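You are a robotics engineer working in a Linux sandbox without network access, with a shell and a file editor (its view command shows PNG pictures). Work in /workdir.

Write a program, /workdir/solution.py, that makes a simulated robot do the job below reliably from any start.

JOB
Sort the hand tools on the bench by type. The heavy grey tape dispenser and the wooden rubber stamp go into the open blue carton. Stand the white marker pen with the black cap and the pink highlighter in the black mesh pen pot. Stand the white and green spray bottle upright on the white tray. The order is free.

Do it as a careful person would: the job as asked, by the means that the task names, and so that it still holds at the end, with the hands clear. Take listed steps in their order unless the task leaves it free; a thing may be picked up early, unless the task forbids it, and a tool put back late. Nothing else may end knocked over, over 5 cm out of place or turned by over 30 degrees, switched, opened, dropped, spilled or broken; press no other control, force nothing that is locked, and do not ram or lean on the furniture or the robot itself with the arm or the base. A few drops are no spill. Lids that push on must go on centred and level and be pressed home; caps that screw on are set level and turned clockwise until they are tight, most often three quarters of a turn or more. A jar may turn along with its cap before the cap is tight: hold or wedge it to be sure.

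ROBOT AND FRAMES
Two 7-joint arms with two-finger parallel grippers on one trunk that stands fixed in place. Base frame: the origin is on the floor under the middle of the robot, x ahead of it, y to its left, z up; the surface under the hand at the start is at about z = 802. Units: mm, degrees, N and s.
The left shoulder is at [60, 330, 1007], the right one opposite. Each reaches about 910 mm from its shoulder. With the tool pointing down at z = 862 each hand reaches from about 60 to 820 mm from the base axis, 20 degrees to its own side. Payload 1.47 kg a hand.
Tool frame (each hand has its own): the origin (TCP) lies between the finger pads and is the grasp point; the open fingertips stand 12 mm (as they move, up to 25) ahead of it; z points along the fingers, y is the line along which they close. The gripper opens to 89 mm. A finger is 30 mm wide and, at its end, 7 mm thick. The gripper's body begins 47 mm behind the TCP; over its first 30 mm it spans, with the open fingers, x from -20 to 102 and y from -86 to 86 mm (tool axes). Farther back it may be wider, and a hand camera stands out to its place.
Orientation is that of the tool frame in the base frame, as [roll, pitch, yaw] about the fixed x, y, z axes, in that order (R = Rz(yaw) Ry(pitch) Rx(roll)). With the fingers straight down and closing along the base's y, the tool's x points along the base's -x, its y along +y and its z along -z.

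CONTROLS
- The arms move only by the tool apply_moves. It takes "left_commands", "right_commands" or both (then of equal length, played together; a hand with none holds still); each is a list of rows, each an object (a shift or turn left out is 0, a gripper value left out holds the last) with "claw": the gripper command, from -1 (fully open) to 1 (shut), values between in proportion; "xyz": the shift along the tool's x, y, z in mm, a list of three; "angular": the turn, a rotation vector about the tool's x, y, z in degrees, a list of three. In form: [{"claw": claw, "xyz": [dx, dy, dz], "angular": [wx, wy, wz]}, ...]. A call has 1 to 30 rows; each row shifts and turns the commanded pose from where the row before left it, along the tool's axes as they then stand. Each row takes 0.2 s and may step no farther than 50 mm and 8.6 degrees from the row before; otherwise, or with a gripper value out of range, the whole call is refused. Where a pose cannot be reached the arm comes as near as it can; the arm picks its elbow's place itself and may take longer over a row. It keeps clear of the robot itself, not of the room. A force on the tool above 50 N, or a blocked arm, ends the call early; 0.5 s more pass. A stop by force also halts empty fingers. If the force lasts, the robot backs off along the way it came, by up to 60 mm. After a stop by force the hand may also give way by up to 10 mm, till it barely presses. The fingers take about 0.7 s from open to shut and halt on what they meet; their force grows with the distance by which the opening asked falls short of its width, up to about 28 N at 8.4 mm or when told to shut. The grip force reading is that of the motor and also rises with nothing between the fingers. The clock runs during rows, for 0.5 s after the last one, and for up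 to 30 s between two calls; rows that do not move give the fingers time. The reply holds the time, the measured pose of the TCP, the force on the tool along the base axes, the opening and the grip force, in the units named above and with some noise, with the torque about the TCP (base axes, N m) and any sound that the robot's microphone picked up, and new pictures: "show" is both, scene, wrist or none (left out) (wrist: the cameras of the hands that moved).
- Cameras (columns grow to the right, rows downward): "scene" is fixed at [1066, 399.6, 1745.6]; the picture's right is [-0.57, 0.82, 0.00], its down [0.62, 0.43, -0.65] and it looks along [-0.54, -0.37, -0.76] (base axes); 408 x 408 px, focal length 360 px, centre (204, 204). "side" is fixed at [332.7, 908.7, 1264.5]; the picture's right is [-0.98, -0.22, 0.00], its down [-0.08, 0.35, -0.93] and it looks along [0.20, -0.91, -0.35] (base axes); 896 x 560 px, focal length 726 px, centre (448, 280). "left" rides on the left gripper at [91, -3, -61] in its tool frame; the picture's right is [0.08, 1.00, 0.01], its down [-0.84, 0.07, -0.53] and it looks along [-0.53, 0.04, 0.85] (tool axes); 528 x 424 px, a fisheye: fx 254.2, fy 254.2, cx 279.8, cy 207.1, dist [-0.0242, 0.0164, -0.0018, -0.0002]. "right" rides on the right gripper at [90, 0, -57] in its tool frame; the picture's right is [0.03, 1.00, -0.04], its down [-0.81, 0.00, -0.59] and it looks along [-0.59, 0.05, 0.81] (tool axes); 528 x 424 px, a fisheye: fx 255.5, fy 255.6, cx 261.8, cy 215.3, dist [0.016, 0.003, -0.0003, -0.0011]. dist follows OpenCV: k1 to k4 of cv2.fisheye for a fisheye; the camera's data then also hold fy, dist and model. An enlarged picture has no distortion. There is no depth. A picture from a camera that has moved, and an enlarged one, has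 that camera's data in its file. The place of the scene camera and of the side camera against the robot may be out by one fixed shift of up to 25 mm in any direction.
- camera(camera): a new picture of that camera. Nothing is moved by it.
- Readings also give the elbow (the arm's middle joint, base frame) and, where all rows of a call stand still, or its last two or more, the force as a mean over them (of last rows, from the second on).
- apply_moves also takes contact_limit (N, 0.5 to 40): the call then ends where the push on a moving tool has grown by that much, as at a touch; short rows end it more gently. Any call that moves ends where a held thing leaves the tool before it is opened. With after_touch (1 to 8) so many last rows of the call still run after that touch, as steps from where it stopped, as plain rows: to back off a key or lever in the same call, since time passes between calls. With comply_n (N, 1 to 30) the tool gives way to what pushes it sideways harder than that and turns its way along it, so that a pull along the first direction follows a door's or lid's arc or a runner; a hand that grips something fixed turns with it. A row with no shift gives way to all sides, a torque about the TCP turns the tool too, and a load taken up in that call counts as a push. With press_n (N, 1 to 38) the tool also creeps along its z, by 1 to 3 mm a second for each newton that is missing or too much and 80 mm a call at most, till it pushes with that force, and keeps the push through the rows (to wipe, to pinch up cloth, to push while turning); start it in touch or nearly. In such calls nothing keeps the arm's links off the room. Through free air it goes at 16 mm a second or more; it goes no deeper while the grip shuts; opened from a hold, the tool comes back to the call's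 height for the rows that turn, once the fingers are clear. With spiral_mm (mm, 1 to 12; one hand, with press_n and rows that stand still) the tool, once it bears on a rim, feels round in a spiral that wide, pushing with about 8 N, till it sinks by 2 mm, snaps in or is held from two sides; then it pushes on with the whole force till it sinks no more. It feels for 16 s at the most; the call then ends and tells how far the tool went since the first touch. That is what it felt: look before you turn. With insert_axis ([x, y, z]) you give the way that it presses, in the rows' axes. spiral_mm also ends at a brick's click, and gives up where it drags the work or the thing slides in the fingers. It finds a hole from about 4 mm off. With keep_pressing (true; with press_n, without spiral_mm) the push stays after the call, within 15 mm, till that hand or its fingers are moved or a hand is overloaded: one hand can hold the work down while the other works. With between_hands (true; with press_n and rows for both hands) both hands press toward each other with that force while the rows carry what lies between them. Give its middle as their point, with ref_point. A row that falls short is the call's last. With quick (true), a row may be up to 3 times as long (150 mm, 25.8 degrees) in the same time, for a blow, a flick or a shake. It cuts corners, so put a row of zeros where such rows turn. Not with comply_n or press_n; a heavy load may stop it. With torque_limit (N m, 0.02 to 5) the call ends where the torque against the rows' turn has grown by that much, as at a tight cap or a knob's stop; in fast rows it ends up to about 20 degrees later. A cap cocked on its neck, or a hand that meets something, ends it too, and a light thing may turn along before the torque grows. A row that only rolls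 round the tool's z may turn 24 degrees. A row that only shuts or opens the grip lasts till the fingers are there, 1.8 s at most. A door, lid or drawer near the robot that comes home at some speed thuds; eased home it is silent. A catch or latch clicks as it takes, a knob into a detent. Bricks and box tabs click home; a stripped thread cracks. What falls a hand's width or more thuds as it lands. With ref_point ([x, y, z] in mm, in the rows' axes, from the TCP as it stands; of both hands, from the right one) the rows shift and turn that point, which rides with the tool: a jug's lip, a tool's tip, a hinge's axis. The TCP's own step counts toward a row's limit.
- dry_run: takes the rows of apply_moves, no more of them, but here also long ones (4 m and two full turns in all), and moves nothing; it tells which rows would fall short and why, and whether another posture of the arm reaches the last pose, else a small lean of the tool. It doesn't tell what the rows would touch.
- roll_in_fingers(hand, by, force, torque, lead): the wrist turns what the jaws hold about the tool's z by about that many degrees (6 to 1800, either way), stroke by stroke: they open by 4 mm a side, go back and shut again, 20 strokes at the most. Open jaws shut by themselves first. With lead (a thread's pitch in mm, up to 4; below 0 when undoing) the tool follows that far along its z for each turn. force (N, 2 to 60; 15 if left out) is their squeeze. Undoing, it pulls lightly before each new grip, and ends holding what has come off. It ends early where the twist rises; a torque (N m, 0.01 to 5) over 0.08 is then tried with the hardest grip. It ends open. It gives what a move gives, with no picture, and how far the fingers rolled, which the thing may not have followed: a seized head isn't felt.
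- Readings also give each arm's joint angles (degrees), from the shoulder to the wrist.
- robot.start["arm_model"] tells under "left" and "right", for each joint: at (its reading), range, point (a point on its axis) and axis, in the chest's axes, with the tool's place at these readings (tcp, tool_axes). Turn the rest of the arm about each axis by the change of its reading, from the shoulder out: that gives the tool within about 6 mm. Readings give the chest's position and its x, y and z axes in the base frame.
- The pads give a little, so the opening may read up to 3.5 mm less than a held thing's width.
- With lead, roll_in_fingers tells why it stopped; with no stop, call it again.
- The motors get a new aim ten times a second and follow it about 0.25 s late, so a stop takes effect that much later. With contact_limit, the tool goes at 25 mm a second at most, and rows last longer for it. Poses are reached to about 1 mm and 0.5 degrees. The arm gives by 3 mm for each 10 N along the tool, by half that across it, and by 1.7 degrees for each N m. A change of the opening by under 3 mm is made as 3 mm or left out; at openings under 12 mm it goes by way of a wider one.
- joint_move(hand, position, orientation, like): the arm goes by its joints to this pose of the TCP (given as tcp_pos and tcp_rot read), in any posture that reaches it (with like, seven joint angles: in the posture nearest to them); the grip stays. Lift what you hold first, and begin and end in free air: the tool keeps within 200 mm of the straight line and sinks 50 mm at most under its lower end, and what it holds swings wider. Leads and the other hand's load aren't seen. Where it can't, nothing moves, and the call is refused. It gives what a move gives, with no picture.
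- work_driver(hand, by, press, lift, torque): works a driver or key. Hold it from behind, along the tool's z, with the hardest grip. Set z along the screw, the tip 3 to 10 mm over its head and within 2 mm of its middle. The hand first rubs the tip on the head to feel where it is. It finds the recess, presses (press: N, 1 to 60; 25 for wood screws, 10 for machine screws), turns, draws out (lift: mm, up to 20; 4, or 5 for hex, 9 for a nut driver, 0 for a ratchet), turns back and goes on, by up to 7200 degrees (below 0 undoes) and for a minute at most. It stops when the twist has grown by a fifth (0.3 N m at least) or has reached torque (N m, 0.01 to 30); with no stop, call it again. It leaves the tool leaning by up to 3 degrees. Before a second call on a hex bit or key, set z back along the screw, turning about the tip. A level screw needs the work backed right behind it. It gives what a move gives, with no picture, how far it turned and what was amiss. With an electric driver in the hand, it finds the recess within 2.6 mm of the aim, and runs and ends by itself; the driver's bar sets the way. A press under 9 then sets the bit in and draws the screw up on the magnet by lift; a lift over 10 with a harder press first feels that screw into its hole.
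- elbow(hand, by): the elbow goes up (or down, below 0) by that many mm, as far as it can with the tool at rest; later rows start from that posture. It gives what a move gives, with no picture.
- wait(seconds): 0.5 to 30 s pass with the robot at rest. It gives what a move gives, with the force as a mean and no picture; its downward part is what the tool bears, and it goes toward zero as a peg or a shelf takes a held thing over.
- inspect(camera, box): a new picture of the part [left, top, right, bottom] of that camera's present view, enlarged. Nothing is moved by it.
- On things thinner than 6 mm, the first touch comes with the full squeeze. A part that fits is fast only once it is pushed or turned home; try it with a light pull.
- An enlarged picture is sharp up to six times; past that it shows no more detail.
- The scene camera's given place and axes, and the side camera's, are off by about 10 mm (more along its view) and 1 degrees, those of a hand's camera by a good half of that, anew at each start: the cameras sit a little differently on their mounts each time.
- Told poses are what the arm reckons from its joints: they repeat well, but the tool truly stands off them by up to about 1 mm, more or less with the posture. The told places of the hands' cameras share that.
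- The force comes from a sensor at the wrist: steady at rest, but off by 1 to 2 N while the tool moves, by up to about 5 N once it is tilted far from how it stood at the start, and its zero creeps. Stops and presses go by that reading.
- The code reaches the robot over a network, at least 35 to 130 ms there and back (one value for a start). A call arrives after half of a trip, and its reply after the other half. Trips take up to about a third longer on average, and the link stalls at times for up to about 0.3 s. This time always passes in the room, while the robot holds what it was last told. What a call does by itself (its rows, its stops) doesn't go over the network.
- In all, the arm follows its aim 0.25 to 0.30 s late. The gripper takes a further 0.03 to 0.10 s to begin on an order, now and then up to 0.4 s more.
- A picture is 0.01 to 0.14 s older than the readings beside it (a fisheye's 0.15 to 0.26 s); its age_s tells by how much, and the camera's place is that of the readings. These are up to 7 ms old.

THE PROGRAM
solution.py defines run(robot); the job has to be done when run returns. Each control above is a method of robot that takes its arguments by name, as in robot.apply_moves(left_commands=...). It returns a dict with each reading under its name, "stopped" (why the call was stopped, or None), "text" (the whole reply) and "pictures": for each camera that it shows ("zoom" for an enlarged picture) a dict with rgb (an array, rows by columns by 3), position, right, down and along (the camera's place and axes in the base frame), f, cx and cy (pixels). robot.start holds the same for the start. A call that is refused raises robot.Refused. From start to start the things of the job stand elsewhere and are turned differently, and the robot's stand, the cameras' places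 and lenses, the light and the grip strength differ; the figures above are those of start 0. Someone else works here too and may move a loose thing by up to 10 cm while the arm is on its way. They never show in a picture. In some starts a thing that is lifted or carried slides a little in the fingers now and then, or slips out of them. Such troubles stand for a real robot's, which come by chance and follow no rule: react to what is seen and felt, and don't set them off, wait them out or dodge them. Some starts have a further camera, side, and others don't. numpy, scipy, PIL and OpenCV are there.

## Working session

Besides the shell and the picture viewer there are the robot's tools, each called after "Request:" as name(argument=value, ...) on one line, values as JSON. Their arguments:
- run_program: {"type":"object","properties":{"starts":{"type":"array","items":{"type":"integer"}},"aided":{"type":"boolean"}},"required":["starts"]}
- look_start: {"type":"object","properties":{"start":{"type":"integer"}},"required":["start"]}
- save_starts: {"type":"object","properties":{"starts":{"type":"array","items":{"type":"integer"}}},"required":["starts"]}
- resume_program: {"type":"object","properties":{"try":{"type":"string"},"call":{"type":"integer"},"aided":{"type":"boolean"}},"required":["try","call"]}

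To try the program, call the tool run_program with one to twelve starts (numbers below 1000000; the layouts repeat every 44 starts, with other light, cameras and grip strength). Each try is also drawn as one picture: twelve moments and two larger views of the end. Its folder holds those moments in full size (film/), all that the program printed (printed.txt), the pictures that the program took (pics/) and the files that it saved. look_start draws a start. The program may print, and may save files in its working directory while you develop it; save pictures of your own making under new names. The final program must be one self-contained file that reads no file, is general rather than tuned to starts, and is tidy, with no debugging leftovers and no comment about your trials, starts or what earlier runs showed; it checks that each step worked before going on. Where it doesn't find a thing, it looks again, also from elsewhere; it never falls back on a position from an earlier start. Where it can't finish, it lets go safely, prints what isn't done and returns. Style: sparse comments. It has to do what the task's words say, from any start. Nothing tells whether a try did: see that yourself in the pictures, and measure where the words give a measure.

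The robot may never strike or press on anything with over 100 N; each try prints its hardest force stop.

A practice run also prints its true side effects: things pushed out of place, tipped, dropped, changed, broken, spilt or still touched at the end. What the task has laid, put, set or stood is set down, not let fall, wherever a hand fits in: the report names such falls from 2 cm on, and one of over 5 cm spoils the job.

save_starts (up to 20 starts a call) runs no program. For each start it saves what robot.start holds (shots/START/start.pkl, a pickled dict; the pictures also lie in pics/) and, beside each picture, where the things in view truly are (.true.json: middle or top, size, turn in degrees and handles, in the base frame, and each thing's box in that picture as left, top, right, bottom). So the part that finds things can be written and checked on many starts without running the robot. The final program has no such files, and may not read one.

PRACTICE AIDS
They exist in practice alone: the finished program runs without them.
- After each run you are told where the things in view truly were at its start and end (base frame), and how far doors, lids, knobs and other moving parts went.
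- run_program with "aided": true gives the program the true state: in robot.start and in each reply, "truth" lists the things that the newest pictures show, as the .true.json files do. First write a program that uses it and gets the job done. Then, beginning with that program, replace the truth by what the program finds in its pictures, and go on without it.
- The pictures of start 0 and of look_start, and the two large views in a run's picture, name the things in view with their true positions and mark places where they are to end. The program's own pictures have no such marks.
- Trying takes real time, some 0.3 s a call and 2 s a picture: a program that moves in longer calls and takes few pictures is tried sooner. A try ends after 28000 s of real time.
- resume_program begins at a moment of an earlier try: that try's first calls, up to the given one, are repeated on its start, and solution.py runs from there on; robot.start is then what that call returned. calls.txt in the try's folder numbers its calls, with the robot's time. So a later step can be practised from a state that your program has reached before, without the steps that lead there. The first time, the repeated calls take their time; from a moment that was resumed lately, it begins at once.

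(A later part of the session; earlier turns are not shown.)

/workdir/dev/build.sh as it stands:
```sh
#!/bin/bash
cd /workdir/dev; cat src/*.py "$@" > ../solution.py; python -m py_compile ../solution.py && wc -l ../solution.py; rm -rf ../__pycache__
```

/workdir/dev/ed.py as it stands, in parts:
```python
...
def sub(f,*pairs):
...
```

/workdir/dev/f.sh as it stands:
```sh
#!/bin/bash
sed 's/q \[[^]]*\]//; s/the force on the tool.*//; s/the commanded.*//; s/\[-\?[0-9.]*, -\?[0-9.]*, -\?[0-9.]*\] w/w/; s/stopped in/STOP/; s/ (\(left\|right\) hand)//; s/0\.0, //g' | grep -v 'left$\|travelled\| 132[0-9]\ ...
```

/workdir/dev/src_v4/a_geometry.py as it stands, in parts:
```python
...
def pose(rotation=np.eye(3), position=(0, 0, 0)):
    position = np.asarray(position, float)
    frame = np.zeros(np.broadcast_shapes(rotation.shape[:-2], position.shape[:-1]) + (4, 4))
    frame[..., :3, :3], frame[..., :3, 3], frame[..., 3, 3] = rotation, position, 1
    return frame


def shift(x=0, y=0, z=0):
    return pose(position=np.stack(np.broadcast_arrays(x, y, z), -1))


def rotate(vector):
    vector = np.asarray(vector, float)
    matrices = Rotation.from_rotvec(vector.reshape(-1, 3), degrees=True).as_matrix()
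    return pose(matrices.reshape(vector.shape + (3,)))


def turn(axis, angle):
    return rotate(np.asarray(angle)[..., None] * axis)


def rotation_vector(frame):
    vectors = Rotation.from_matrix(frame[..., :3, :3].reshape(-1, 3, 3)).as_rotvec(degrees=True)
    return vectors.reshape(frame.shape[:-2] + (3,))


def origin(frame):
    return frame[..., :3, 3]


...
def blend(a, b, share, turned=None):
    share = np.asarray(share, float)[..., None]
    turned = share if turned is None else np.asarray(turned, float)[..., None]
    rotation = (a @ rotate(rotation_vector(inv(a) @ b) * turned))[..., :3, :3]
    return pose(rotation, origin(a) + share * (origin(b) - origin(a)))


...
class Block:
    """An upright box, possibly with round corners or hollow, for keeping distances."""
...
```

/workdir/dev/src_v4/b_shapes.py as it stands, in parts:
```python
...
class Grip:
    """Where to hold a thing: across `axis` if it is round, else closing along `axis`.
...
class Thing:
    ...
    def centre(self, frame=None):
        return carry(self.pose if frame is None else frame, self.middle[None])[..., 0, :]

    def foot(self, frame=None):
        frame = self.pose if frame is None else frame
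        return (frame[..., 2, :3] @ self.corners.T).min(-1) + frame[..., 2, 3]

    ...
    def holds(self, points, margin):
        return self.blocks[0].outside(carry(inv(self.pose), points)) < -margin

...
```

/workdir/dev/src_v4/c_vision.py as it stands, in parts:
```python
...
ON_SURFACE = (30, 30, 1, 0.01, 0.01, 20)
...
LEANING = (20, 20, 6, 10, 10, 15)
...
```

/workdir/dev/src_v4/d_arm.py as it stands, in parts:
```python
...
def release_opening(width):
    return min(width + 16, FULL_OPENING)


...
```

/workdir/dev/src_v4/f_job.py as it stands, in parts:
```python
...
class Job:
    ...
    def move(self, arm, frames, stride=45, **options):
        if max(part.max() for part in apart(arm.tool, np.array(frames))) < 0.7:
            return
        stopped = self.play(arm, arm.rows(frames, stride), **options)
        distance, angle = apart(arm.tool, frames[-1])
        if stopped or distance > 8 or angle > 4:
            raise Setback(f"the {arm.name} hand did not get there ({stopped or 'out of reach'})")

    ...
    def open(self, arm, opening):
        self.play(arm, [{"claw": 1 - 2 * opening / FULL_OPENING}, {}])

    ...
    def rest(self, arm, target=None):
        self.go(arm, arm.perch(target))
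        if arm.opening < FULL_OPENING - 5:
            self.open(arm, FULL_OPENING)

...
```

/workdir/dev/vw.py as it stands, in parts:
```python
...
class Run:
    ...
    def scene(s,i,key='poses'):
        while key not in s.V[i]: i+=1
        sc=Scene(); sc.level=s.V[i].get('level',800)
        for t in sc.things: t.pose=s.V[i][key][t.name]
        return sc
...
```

View /workdir/dev/a.png

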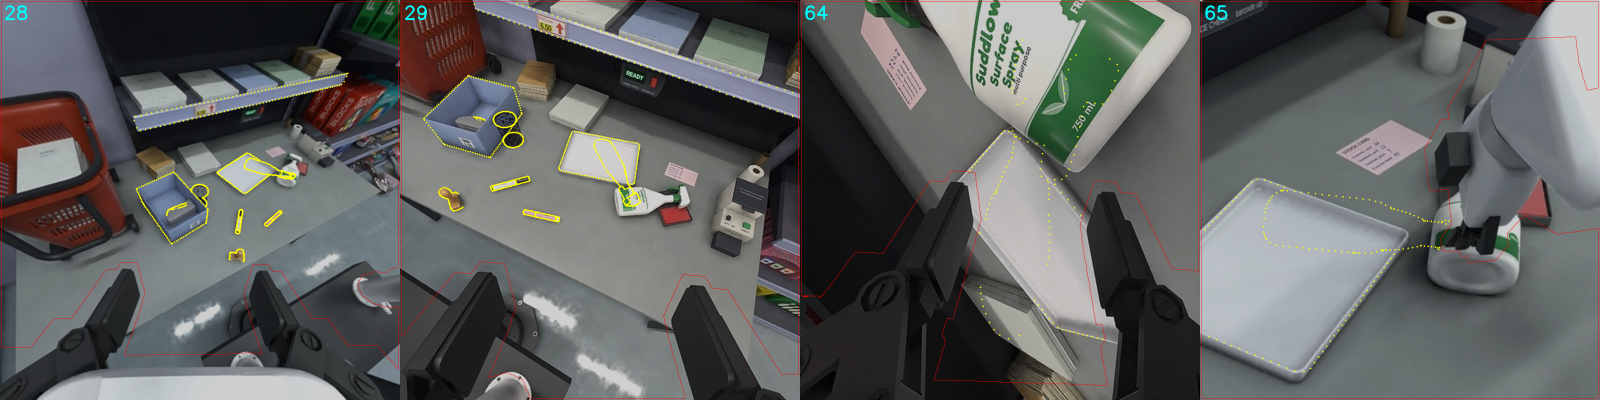

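```bash
cd /workdir/dev; cat > e2.py <<'EOF'
from ed import sub
sub('a_geo', '''def blend(a, b, share, turned=None):
    share = np.asarray(share, float)[..., None]
    turned = share if turned is None else np.asarray(turned, float)[..., None]
    rotation = (a @ rotate(rotation_vector(inv(a) @ b) * turned))[..., :3, :3]''', '''def blend(a, b, share):
    share = np.asarray(share, float)[..., None]
    rotation = (a @ rotate(rotation_vector(inv(a) @ b) * share))[..., :3, :3]''')
sub('b_sh', 'turn(Y, 105)', 'turn(Y, 108)')
sub('c_zs', '''    def search(self''', '''    def freedom(self, thing, frame):
        """How far a fit may move a thing: on a face that it rests on, it stays level."""
        rests = thing.rests[:1] if thing is self.bottle else thing.rests
        return ON_SURFACE if max(abs(rest[2, :3]) @ abs(frame[2, :3]) for rest in rests) > 0.9999 else LEANING

    def search(self''',
'''            spots = spots[norm((spots - near)[:, :2], axis=1) < 115 + thing.radius / 2]''',
'''            reach = 450 if thing is self.bottle else 115 + thing.radius / 2
            spots = spots[norm((spots - near)[:, :2], axis=1) < reach]''',
'''ON_SURFACE if rest[2, 2] == 1 else LEANING''', '''self.freedom(thing, rest)''',
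'''np.multiply(ON_SURFACE if thing.pose[2, 2] > 0.9999 else LEANING, (''', '''np.multiply(self.freedom(thing, thing.pose), (''',
'''    def contents(self''', '''    def at_neck(self, point):
        """Whether a point lies in the standing bottle's neck."""
        frame = self.bottle.pose
        return frame is not None and frame[2, 2] > 0.9 and norm(origin(frame @ shift(z=NECK_HEIGHT)) - point) < 25

    def contents(self''')
sub('b_sh', '''grips=[Grip((0, 0, 253), Y, 26, 16, 90), Grip((0, 0, 205), Z, 33, 14, 90, round=True, cost=0.8, roll=32)],''',
'''grips=[Grip((0, 0, 253), Y, 26, 16, 90),
               Grip((0, 0, NECK_HEIGHT), Z, 33, 14, 90, round=True, cost=0.8, roll=32)],''',
'''

BENCH_HEIGHT, FLOOR = 800, 4
BENCH_FROM_SHELF = Block((-595, 280), (-620, 1250), (-30, 0))
''', '\n\n',
'''the things

@dataclass''', '''the things

BENCH_HEIGHT, FLOOR, NECK_HEIGHT = 800, 4, 205
BENCH_FROM_SHELF = Block((-595, 280), (-620, 1250), (-30, 0))


@dataclass''')
sub('d_arm', '''        self.opening = reply[self.name + "_grip_width"]''', '''        self.opening, self.squeeze = reply[self.name + "_grip_width"], reply[self.name + "_grip_force"]''')
sub('e_plan', '''        inside = holder.holds(thing.centre()[None], 10)[0] and thing.foot() < scene.level + 60
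        return frames[keep], costs[keep], 45 if inside else holder.entry''', '''        return frames[keep], costs[keep], holder.entry''')
sub('f_job', '''        self.open(arm, release_opening(arm.opening))
        self.move(arm, [self.planner''', '''        """Free the fingers and leave; at the bottle's neck they sink first, as its head may lie on them."""
        if arm.squeeze > 5 and self.scene.at_neck(origin(arm.tool)):
            self.open(arm, arm.opening + 11)
            self.move(arm, [shift(z=-8) @ arm.tool], 4, contact_limit=15)
        elif arm.squeeze > 5:
            self.open(arm, release_opening(arm.opening))
        self.move(arm, [self.planner''')
EOF
python e2.py; tail -5 src/b_shapes.py | cat -A | cut -c1-80; ./build.sh tail.py x4.py; cat ../runs/022_start183/calls.txt | awk '$0 ~ /31[0-9]\.|32[0-9]\./' | cut -c1-150 | head -20;  cat ../runs/022_start187/calls.txt | awk '$0 ~ /31[0-9]\.|32[0-9]\./' | cut -c1-150 | head -20; (time python p6.py 1 12 d) 2>&1 | tail -16
```

```text
         Block((-300, 250), (712, 1118), (170, 385), 70), Block((-265, 215), (73
         Block((-350, -275), (800, 1030), (150, 350))], 12, opaque=False)$
    return carton, shelf, tray, pot, bottle, dispenser, stamp, highlighter, mark
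$
$
1762 ../solution.py
202 311.9 s apply_moves
203 313.2 s apply_moves
204 314.1 s apply_moves
205 314.2 s inspect
206 314.3 s inspect
207 316.7 s apply_moves
208 320.6 s apply_moves
209 322.0 s wait
210 323.3 s apply_moves
211 324.5 s apply_moves
212 326.5 s apply_moves
213 327.7 s apply_moves
202 315.0 s apply_moves
203 317.0 s apply_moves
204 317.9 s apply_moves
205 317.9 s inspect
206 318.0 s inspect
207 320.9 s apply_moves
208 322.9 s apply_moves
209 323.8 s apply_moves
210 323.8 s inspect
211 323.9 s inspect
212 325.3 s apply_moves
213 327.3 s apply_moves
0 0 / 4 3g0 3g0 6g1 4g1
1 1 / 2 6g2 NONE(6)
2 3 / 3 NONE(3) NONE(7) NONE(19)
3 0 / 1 7g3
4 1 / 2 6g4 NONE(-1)

real	0m10.871s
user	0m13.621s
sys	0m0.351s
```

```bash
cd /workdir/dev; sed 's/^Job.undone = .*/Job.undone = lambda s: [t for t in _undone(s) if t is s.scene.bottle]/' x4.py > x5.py; ./build.sh tail.py x5.py
```

```text
1762 ../solution.py
```

Request:
run_program(starts=[181,183,187,190,191,192,193,194], aided=true)

```text
start 181: the program ran to its end; ended at 167 s after 115 calls; force stops 0; side effects: none; picture: runs/023_start181/film.png
truly, at the start (base frame, mm): tape dispenser middle [492.0, 384.0, 839.0], turned 43.0 degrees; display carton middle [744.0, 363.0, 858.0], turned -86.0 degrees; rubber stamp middle [440.0, 163.0, 842.0], turned -125.0 degrees; spray bottle middle [656.0, -280.0, 938.0], turned -93.0 degrees; weighing tray top [851.0, -190.0, 806.0], turned -81.0 degrees; marker pen middle [596.0, 51.0, 813.0], turned -39.0 degrees; pen pot middle [777.0, 201.0, 852.0], turned -155.0 degrees; highlighter middle [541.0, -121.0, 812.0], turned 106.0 degrees; spray bottle trigger middle [657.0, -243.0, 1029.0], turned to -0.0 degrees (shut 0.0, open 20.0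)
truly, at the end (base frame, mm): tape dispenser middle [492.0, 384.0, 839.0], turned 43.0 degrees; display carton middle [744.0, 363.0, 858.0], turned -86.0 degrees; rubber stamp middle [440.0, 163.0, 842.0], turned -125.0 degrees; spray bottle middle [851.0, -188.0, 942.0], turned -156.0 degrees; weighing tray top [851.0, -190.0, 806.0], turned -81.0 degrees; marker pen middle [596.0, 51.0, 813.0], turned -39.0 degrees; pen pot middle [777.0, 201.0, 852.0], turned -155.0 degrees; highlighter middle [541.0, -121.0, 812.0], turned 106.0 degrees
truly, parts that move: spray bottle trigger turns from 0 (shut) to 20 (open) degrees: -0 at the start, -0 to -0 on the way, -0 at the end; scanner power switch turns from -9 (shut) to 9 (open) degrees: 9 at the start, 9 to 9 on the way, 9 at the end; printer power switch slides from 0 (shut) to 16 (open) mm: 0 at the start, 0 to 0 on the way, 0 at the end; blue grid notebook cover turns from 0 (shut) to 180 (open) degrees: -0 at the start, -0 to -0 on the way, -0 at the end; white ruled notebook cover turns from 0 (shut) to 180 (open) degrees: -0 at the start, -0 to -0 on the way, -0 at the end; green plain notebook cover turns from 0 (shut) to 180 (open) degrees: -0 at the start, -0 to -0 on the way, -0 at the end
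Setback: the spray bottle slipped out of the fingers

start 183: the program ran to its end; ended at 196 s after 135 calls; force stops 0; side effects: none; picture: runs/023_start183/film.png
truly, at the start (base frame, mm): tape dispenser middle [463.0, 533.0, 835.0], turned 82.0 degrees; display carton middle [657.0, 332.0, 854.0], turned 101.0 degrees; rubber stamp middle [516.0, 156.0, 838.0], turned -2.0 degrees; spray bottle middle [426.0, -157.0, 934.0], turned 113.0 degrees; weighing tray top [663.0, -127.0, 802.0], turned 178.0 degrees; marker pen middle [449.0, 59.0, 808.0], turned -118.0 degrees; pen pot middle [785.0, 176.0, 848.0], turned 79.0 degrees; highlighter middle [641.0, 172.0, 807.0], turned -8.0 degrees; spray bottle trigger middle [440.0, -191.0, 1024.0], turned to -0.0 degrees (shut 0.0, open 20.0)
truly, at the end (base frame, mm): tape dispenser middle [463.0, 533.0, 835.0], turned 82.0 degrees; display carton middle [657.0, 332.0, 854.0], turned 101.0 degrees; rubber stamp middle [516.0, 156.0, 838.0], turned -2.0 degrees; spray bottle middle [596.0, -111.0, 938.0], turned 102.0 degrees; weighing tray top [636.0, -122.0, 802.0], turned 177.0 degrees; marker pen middle [449.0, 59.0, 808.0], turned -118.0 degrees; pen pot middle [785.0, 176.0, 848.0], turned 79.0 degrees; highlighter middle [641.0, 172.0, 807.0], turned -8.0 degrees
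truly, parts that move: spray bottle trigger turns from 0 (shut) to 20 (open) degrees: -0 at the start, -0 to -0 on the way, -0 at the end; scanner power switch turns from -9 (shut) to 9 (open) degrees: 9 at the start, 9 to 9 on the way, 9 at the end; bench basket pull handle turns from 0 (shut) to 140 (open) degrees: -0 at the start, -0 to -0 on the way, -0 at the end; bench basket front left wheel turns from 0 (shut) to 360 (open) degrees: 0 at the start, 0 to 0 on the way, 0 at the end
Trying again: drop did not happen
Trying again: no way to put the spray bottle down
Trying again: no way to put the spray bottle down
Trying again: no way to put the spray bottle down
Trying again: no way to put the spray bottle down
Setback: no place to put the spray bottle

start 187: the program ran to its end; ended at 130 s after 94 calls; force stops 0; side effects: none; picture: runs/023_start187/film.png
truly, at the start (base frame, mm): tape dispenser middle [457.0, 105.0, 842.0], turned 140.0 degrees; display carton middle [663.0, 317.0, 861.0], turned 86.0 degrees; rubber stamp middle [554.0, -11.0, 845.0], turned 0.0 degrees; spray bottle middle [470.0, -441.0, 941.0], turned -12.0 degrees; weighing tray top [813.0, -286.0, 809.0], turned -79.0 degrees; marker pen middle [502.0, -143.0, 815.0], turned -51.0 degrees; pen pot middle [722.0, 10.0, 855.0], turned -159.0 degrees; highlighter middle [626.0, -90.0, 814.0], turned -89.0 degrees; spray bottle trigger middle [434.0, -434.0, 1031.0], turned to -0.0 degrees (shut 0.0, open 20.0)
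truly, at the end (base frame, mm): tape dispenser middle [457.0, 105.0, 842.0], turned 140.0 degrees; display carton middle [663.0, 317.0, 861.0], turned 86.0 degrees; rubber stamp middle [554.0, -11.0, 845.0], turned 0.0 degrees; spray bottle middle [812.0, -271.0, 945.0], turned -5.0 degrees; weighing tray top [813.0, -286.0, 809.0], turned -79.0 degrees; marker pen middle [502.0, -143.0, 815.0], turned -51.0 degrees; pen pot middle [722.0, 10.0, 855.0], turned -159.0 degrees; highlighter middle [626.0, -90.0, 814.0], turned -89.0 degrees
truly, parts that move: spray bottle trigger turns from 0 (shut) to 20 (open) degrees: -0 at the start, -0 to -0 on the way, -0 at the end; scanner power switch turns from -9 (shut) to 9 (open) degrees: 9 at the start, 9 to 9 on the way, 9 at the end; blue grid notebook cover turns from 0 (shut) to 180 (open) degrees: -0 at the start, -0 to -0 on the way, -0 at the end; white ruled notebook cover turns from 0 (shut) to 180 (open) degrees: -0 at the start, -0 to -0 on the way, -0 at the end; green plain notebook cover turns from 0 (shut) to 180 (open) degrees: -0 at the start, -0 to -0 on the way, -0 at the end
Trying again: drop did not happen

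start 190: the program ran to its end; ended at 249 s after 176 calls; force stops 0; side effects: none; picture: runs/023_start190/film.png
truly, at the start (base frame, mm): tape dispenser middle [598.0, 337.0, 831.0], turned 168.0 degrees; display carton middle [821.0, 179.0, 850.0], turned -10.0 degrees; rubber stamp middle [535.0, 19.0, 834.0], turned -62.0 degrees; spray bottle middle [456.0, -530.0, 930.0], turned 71.0 degrees; weighing tray top [828.0, -332.0, 798.0], turned 81.0 degrees; marker pen middle [447.0, -201.0, 804.0], turned 129.0 degrees; pen pot middle [830.0, -79.0, 844.0], turned 137.0 degrees; highlighter middle [596.0, -81.0, 804.0], turned -21.0 degrees; spray bottle trigger middle [444.0, -565.0, 1020.0], turned to -0.0 degrees (shut 0.0, open 20.0)
truly, at the end (base frame, mm): tape dispenser middle [598.0, 337.0, 831.0], turned 168.0 degrees; display carton middle [821.0, 179.0, 850.0], turned -10.0 degrees; rubber stamp middle [535.0, 19.0, 834.0], turned -62.0 degrees; spray bottle middle [826.0, -339.0, 934.0], turned 163.0 degrees; weighing tray top [852.0, -340.0, 798.0], turned 88.0 degrees; marker pen middle [447.0, -201.0, 804.0], turned 129.0 degrees; pen pot middle [830.0, -79.0, 844.0], turned 137.0 degrees; highlighter middle [596.0, -81.0, 804.0], turned -21.0 degrees
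truly, parts that move: spray bottle trigger turns from 0 (shut) to 20 (open) degrees: -0 at the start, -0 to -0 on the way, -0 at the end; printer power switch slides from 0 (shut) to 16 (open) mm: 0 at the start, 0 to 0 on the way, 0 at the end; print key slides from 0 (shut) to 3 (open) mm: -0 at the start, -0 to -0 on the way, -0 at the end; scanner power switch turns from -9 (shut) to 9 (open) degrees: 9 at the start, 9 to 9 on the way, 9 at the end; green plain notebook cover turns from 0 (shut) to 180 (open) degrees: -0 at the start, -0 to -0 on the way, -0 at the end; label printer lid turns from 0 (shut) to 105 (open) degrees: -0 at the start, -0 to -0 on the way, -0 at the end; blue grid notebook cover turns from 0 (shut) to 180 (open) degrees: -0 at the start, -0 to -0 on the way, -0 at the end
Trying again: drop did not happen
Trying again: no way to put the spray bottle down
Trying again: no way to put the spray bottle down
Setback: the spray bottle slipped out of the fingers

start 191: the program ran to its end; ended at 199 s after 120 calls; force stops 0; side effects: none; picture: runs/023_start191/film.png
truly, at the start (base frame, mm): tape dispenser middle [440.0, 448.0, 830.0], turned -39.0 degrees; display carton middle [755.0, 289.0, 849.0], turned -125.0 degrees; rubber stamp middle [395.0, 133.0, 833.0], turned -111.0 degrees; spray bottle middle [428.0, -362.0, 929.0], turned 72.0 degrees; weighing tray top [710.0, -221.0, 797.0], turned -165.0 degrees; marker pen middle [570.0, 52.0, 803.0], turned -102.0 degrees; pen pot middle [679.0, 82.0, 843.0], turned -168.0 degrees; highlighter middle [463.0, 23.0, 802.0], turned -105.0 degrees; spray bottle trigger middle [417.0, -397.0, 1019.0], turned to -0.0 degrees (shut 0.0, open 20.0)
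truly, at the end (base frame, mm): tape dispenser middle [440.0, 448.0, 830.0], turned -39.0 degrees; display carton middle [755.0, 289.0, 849.0], turned -125.0 degrees; rubber stamp middle [395.0, 133.0, 833.0], turned -111.0 degrees; spray bottle middle [721.0, -214.0, 933.0], turned -75.0 degrees; weighing tray top [710.0, -221.0, 797.0], turned -165.0 degrees; marker pen middle [570.0, 52.0, 803.0], turned -102.0 degrees; pen pot middle [679.0, 82.0, 843.0], turned -168.0 degrees; highlighter middle [470.0, 50.0, 802.0], turned -105.0 degrees
truly, parts that move: spray bottle trigger turns from 0 (shut) to 20 (open) degrees: -0 at the start, -0 to -0 on the way, -0 at the end; scanner power switch turns from -9 (shut) to 9 (open) degrees: 9 at the start, 9 to 9 on the way, 9 at the end; blue grid notebook cover turns from 0 (shut) to 180 (open) degrees: -0 at the start, -0 to -0 on the way, -0 at the end; white ruled notebook cover turns from 0 (shut) to 180 (open) degrees: -0 at the start, -0 to -0 on the way, -0 at the end
Setback: the spray bottle slipped out of the fingers

start 192: the program ran to its end; ended at 136 s after 94 calls; force stops 0; side effects: none; picture: runs/023_start192/film.png
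truly, at the start (base frame, mm): tape dispenser middle [433.0, 409.0, 845.0], turned -88.0 degrees; display carton middle [655.0, 413.0, 864.0], turned -99.0 degrees; rubber stamp middle [484.0, 96.0, 848.0], turned -7.0 degrees; spray bottle middle [548.0, -259.0, 944.0], turned 150.0 degrees; weighing tray top [785.0, 11.0, 812.0], turned -179.0 degrees; marker pen middle [458.0, 13.0, 818.0], turned 158.0 degrees; pen pot middle [814.0, 197.0, 858.0], turned 100.0 degrees; highlighter middle [566.0, -116.0, 817.0], turned 41.0 degrees; spray bottle trigger middle [580.0, -277.0, 1034.0], turned to -0.0 degrees (shut 0.0, open 20.0)
truly, at the end (base frame, mm): tape dispenser middle [433.0, 409.0, 845.0], turned -88.0 degrees; display carton middle [655.0, 413.0, 864.0], turned -99.0 degrees; rubber stamp middle [484.0, 96.0, 848.0], turned -7.0 degrees; spray bottle middle [777.0, 27.0, 948.0], turned 165.0 degrees; weighing tray top [785.0, 11.0, 812.0], turned -179.0 degrees; marker pen middle [458.0, 13.0, 818.0], turned 158.0 degrees; pen pot middle [814.0, 197.0, 858.0], turned 100.0 degrees; highlighter middle [566.0, -116.0, 817.0], turned 41.0 degrees
truly, parts that move: spray bottle trigger turns from 0 (shut) to 20 (open) degrees: -0 at the start, -0 to -0 on the way, -0 at the end; scanner power switch turns from -9 (shut) to 9 (open) degrees: 9 at the start, 9 to 9 on the way, 9 at the end; white ruled notebook cover turns from 0 (shut) to 180 (open) degrees: -0 at the start, -0 to -0 on the way, -0 at the end; blue grid notebook cover turns from 0 (shut) to 180 (open) degrees: -0 at the start, -0 to -0 on the way, -0 at the end
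Trying again: drop did not happen

start 193: the program ran to its end; ended at 129 s after 93 calls; force stops 0; side effects: none; picture: runs/023_start193/film.png
truly, at the start (base frame, mm): tape dispenser middle [562.0, 477.0, 845.0], turned 166.0 degrees; display carton middle [763.0, 298.0, 864.0], turned -90.0 degrees; rubber stamp middle [535.0, 19.0, 848.0], turned 21.0 degrees; spray bottle middle [571.0, -193.0, 944.0], turned -18.0 degrees; weighing tray top [832.0, -123.0, 812.0], turned -87.0 degrees; marker pen middle [600.0, -81.0, 818.0], turned -3.0 degrees; pen pot middle [681.0, 125.0, 858.0], turned 46.0 degrees; highlighter middle [423.0, 1.0, 817.0], turned 95.0 degrees; spray bottle trigger middle [536.0, -182.0, 1034.0], turned to -0.0 degrees (shut 0.0, open 20.0)
truly, at the end (base frame, mm): tape dispenser middle [562.0, 477.0, 845.0], turned 166.0 degrees; display carton middle [763.0, 298.0, 864.0], turned -90.0 degrees; rubber stamp middle [535.0, 19.0, 848.0], turned 21.0 degrees; spray bottle middle [805.0, -162.0, 948.0], turned 4.0 degrees; weighing tray top [832.0, -123.0, 812.0], turned -87.0 degrees; marker pen middle [600.0, -81.0, 818.0], turned -3.0 degrees; pen pot middle [681.0, 125.0, 858.0], turned 46.0 degrees; highlighter middle [423.0, 1.0, 817.0], turned 95.0 degrees
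truly, parts that move: spray bottle trigger turns from 0 (shut) to 20 (open) degrees: -0 at the start, -0 to -0 on the way, -0 at the end; scanner power switch turns from -9 (shut) to 9 (open) degrees: 9 at the start, 9 to 9 on the way, 9 at the end; white ruled notebook cover turns from 0 (shut) to 180 (open) degrees: -0 at the start, -0 to -0 on the way, -0 at the end; blue grid notebook cover turns from 0 (shut) to 180 (open) degrees: -0 at the start, -0 to -0 on the way, -0 at the end
Trying again: drop did not happen

start 194: the program ran to its end; ended at 227 s after 144 calls; force stops 0; side effects: none; picture: runs/023_start194/film.png
truly, at the start (base frame, mm): tape dispenser middle [464.0, 345.0, 826.0], turned 73.0 degrees; display carton middle [690.0, 157.0, 845.0], turned -3.0 degrees; rubber stamp middle [475.0, -67.0, 829.0], turned -147.0 degrees; spray bottle middle [534.0, -481.0, 925.0], turned 155.0 degrees; weighing tray top [823.0, -353.0, 793.0], turned 13.0 degrees; marker pen middle [407.0, -214.0, 799.0], turned -123.0 degrees; pen pot middle [704.0, -57.0, 839.0], turned 105.0 degrees; highlighter middle [553.0, -184.0, 799.0], turned -109.0 degrees; spray bottle trigger middle [567.0, -497.0, 1016.0], turned to -0.0 degrees (shut 0.0, open 20.0)
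truly, at the end (base frame, mm): tape dispenser middle [464.0, 345.0, 826.0], turned 73.0 degrees; display carton middle [690.0, 157.0, 845.0], turned -3.0 degrees; rubber stamp middle [475.0, -67.0, 829.0], turned -147.0 degrees; spray bottle middle [873.0, -351.0, 929.0], turned 94.0 degrees; weighing tray top [870.0, -355.0, 793.0], turned 6.0 degrees; marker pen middle [407.0, -214.0, 799.0], turned -123.0 degrees; pen pot middle [704.0, -57.0, 839.0], turned 105.0 degrees; highlighter middle [553.0, -184.0, 799.0], turned -109.0 degrees
truly, parts that move: spray bottle trigger turns from 0 (shut) to 20 (open) degrees: -0 at the start, -0 to -0 on the way, -0 at the end; printer power switch slides from 0 (shut) to 16 (open) mm: 0 at the start, 0 to 0 on the way, 0 at the end; scanner power switch turns from -9 (shut) to 9 (open) degrees: 9 at the start, 9 to 9 on the way, 9 at the end; blue grid notebook cover turns from 0 (shut) to 180 (open) degrees: -0 at the start, -0 to -0 on the way, -0 at the end; green plain notebook cover turns from 0 (shut) to 180 (open) degrees: -0 at the start, -0 to -0 on the way, -0 at the end; white ruled notebook cover turns from 0 (shut) to 180 (open) degrees: -0 at the start, -0 to -0 on the way, -0 at the end
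Setback: the spray bottle slipped out of the fingers
```

```bash
cd /workdir/dev; for s in 181 190 191 194; do echo == $s; grep PICK ../runs/023_start$s/log.txt | tail -1; tail -22 ../runs/023_start$s/log.txt | grep -A5 wait | sed 's/q \[[^]]*\]//; s/the force on the tool.*//' | tr -s ' '| cut -c1-130; done; sed -n '/DROP spray/,$p' ../runs/023_start183/log.txt | ./f.sh 150 | head -50
```

```text
== 181
PICK spray bottle right 0.98 grip (0, 0, 253) tilt 50.00 open 54 cpu 1.52
 > r 149.80 wait 0 [ 846.9 -190. 1067.8] F [ 1. 0.4 -1.5] [-0.23, 0.26, -0.09] w 24.10 28.00 
 > r 151.00 apply 3 [ 847.3 -189.7 1068. ] F [ 1.2 0.9 -4.7] [-0.2, 0.37, -0.08] w 24.10 27.30 
 > r 153.10 apply 2 [ 846.6 -189.7 1067.9] F [1. 0.8 2.4] [-0.17, 0.41, -0.05] w 39.50 0.10 
 > r 156.90 apply 8 5 [ 828.8 -197.6 1145.4] F [1.1 1. 2.2] [-0.18, 0.4, -0.07] w 39.50 0.10 
 view 28 right
 view 29 left
== 190
PICK spray bottle right 0.73 grip (0, 0, 253) tilt 40.00 open 54 cpu 0.97
 > r 231.10 wait 0 [ 817.1 -336.9 1059.4] F [-0.1 0.3 -4.9] [-0.14, 0.02, -0.05] w 24.10 27.70 
 > r 233.20 apply 3 [ 817.3 -337.4 1060. ] F [-0.1 0.7 -7.2] [-0.04, 0.12, -0.06] w 24.10 28.30 
 > r 235.20 apply 2 [ 817. -337.6 1060.1] F [-0.2 0.6 0.9] [-0.04, 0.06, -0.05] w 39.60 0.10 
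 > r 239.20 apply 8 5 [ 801.6 -333.1 1138.4] F [-0.2 0.5 0.8] [-0.04, 0.06, -0.03] w 39.60 0.00 
 view 50 right
 view 51 left
== 191
PICK spray bottle right 5.26 grip (0, 0, 205) tilt 32.00 open 61 cpu 11.83
 > r 180.20 wait 0 [ 707.9 -214.2 1005.1] F [-0.1 2.5 -1.3] [-0.32, 0.23, -0.46] w 32.40 27.90 
 > r 181.50 apply 3 [ 708. -214.1 1005.1] F [-0.2 3.2 -4. ] [-0.28, 0.26, -0.45] w 32.40 27.70 
 > r 183.60 apply 2 [ 707.6 -213.8 1005.2] F [-0.6 2.2 3.2] [-0.27, 0.28, -0.49] w 42.80 0.10 
 > r 185.30 apply 5 15 [ 707.6 -214. 997. ] F [0.1 2.7 3.2] [-0.28, 0.27, -0.49] w 43.20 0.80 
 > r 189.20 apply 8 5 [ 651.5 -270.4 1001.8] F [-0.8 3.8 2.3] [-0.27, 0.24, -0.51] w 43.20 0.00 
 view 30 right
== 194
PICK spray bottle right 5.73 grip (0, 0, 205) tilt -10.00 open 45 cpu 2.86
 > r 207.10 wait 0 [ 869.1 -353.9 999. ] F [-0.8 0.3 -3.1] [-0.16, 0.06, -0.04] w 31.90 27.10 
 > r 208.30 apply 3 [ 869.3 -354.1 999. ] F [-1. 0. -5.8] [-0.13, 0.05, -0.04] w 31.90 27.60 
 > r 209.60 apply 2 [ 869.3 -353.3 1000.5] F [-0.9 1.1 0.3] [-0.06, -0.01, -0.02] w 42.30 0.10 
 > r 211.30 apply 5 15 [ 868.6 -353. 992.4] F [-1.3 1.4 0.7] [-0.07, 0.03, -0.06] w 42.30 0.00 
 > r 215.20 apply 8 5 [ 791.4 -369.9 1002. ] F [-0.8 0.1 0.2] [-0.05, 0.06, -0.05] w 42.90 0.10 
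 view 38 right
PRINT DROP spray bottle 13 height 20.23
 > l 98.30 apply 7 [ 642. -117.3 1056. ] F [-0.5 0. -2. ] w 24.40 27.20 
PRINT Trying again: drop did not happen
 view 19 right
 hold [0.66] moved 13.21 rot [0.3 2.7 0.2] err [-4. -0.7 1. ] yaw 0 ttilt 28
PRINT Trying again: no way to put the spray bottle down
 view 21 right
 hold [0.65] moved 1.50 rot [0.3 0.1 0.1] err [-3.8 -0.3 1.5] yaw 0 ttilt 28
PRINT Trying again: no way to put the spray bottle down
 view 23 right
 hold [0.65] moved 1.58 rot [0.2 0. 0.2] err [-3.3 -0.1 0.9] yaw 0 ttilt 28
PRINT Trying again: no way to put the spray bottle down
 view 25 right
 hold [0.66] moved 0.86 rot [0.1 0. 0.1] err [-3. 0.1 0.5] yaw 0 ttilt 28
PRINT Trying again: no way to put the spray bottle down
PRINT Setback: no place to put the spray bottle
 > l 107.20 apply 8 12.10 [ 642.1 -115.2 1052.4] F [2.3 1.4 7.6] w 24.00 28.10 
 view 27 right
 track tray True [0.85] moved 20.86 err [ 3.9 -2.9 -1. ] yaw 0 ttilt None
 track spray bottle False [0.02, 0.0] moved 0.00 err [ 86. -539. 4.3] yaw -24 ttilt 0
 view 29 right
 TRACK spray bottle False [0.02, 0.0] moved 0.00 err [ 86. -539. 4.3] yaw -24 ttilt 0
 find spray bottle False [0.07, 0.15, 0.22, 0.14, 0.28, 0.21, 0.29, 0.25, 0.27, 0.28] err [ 86. -539. 4.3] yaw -24 ttilt 0
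 > r 124.00 apply 9 [ 463. -154.8 1233.5] F [0.4 0.1 0.4] w 88.80 0.00 
 view 30 right
 TRACK spray bottle False [0.07, 0.07, 0.07] moved 0.00 err [ 86. -539. 4.3] yaw -24 ttilt 0
 find spray bottle True [0.62] err [-4.3 -0.4 0.3] yaw 1 ttilt 0
PICK spray bottle left 1.63 grip (0, 0, 253) tilt 30.00 open 54 cpu 3.06
 > l 138.90 apply 7 [ 382.9 405.8 1129.7] F [-0.7 -0.8 1. ] w 54.40 0.10 
 view 33 right
 TRACK spray bottle True [0.92] moved 2.24 err [-2.1 -0.8 0. ] yaw 1 ttilt 0
 > l 145.80 apply 7 6 [ 421.3 387.1 1066.5] F [-0.4 -0.2 0.2] w 54.40 0.00 
 view 35 right
 TRACK spray bottle True [0.77] moved 1.95 err [-2.6 -1.3 -0. ] yaw 2 ttilt 0
 > l 148.60 apply 5 6 [ 420.8 385.7 1060.6] F [-0.2 0. -0.1] w 54.40 0.20 
 > l 153.40 apply 6 20 [ 421.1 385.8 1085.6] F [-0.6 -0.1 -7.8] w 24.00 28.10 
 GRASPED weight 7.90
 view 37 right
 hold [0.77] moved 2.32 rot [-0.5 -0.4 0.7] err [-3.4 -0.2 -1. ] yaw 0 ttilt 0
 > l 164.20 apply 30 [ 513. -18.8 1110. ] F [-0.4 -0.2 -8.1] w 24.00 28.00 
 > l 166.80 apply 9 [ 594. -104.6 1109.6] F [-0.4 -0.2 -8. ] w 24.00 28.30 
 view 39 right
 hold [0.77] moved 5.79 rot [-0.4 1.1 -0.1] err [-2.4 -1. -0.5] yaw 0 ttilt 0
 TRACK tray True [0.7] moved 2.84 err [ 1.6 -3.3 1. ] yaw 0 ttilt 0
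 > l 172.70 apply 5 8.95 [ 593. -101.7 1075.6] F [-0.4 0.1 -7.8] w 24.00 27.90 
 > l 176.60 apply 30 10.40 [ 592.6 -101.4 1065.3] F [ 0.1 -0.7 -3.4] w 24.00 27.80 STOP row 16: 
 > l 185.90 apply 8 5 [ 590.3 -89.8 1145. ] F [-0.6 0. -0.1] w 39.60 0.00 
 view 41 right
 TRACK spray bottle True [0.83] moved 2.95 err [-3. -1.1 0.2] yaw 2 ttilt 0
 view 43 right
```

```bash
cd /workdir/dev; ./build.sh tail.py
```

```text
1732 ../solution.py
```

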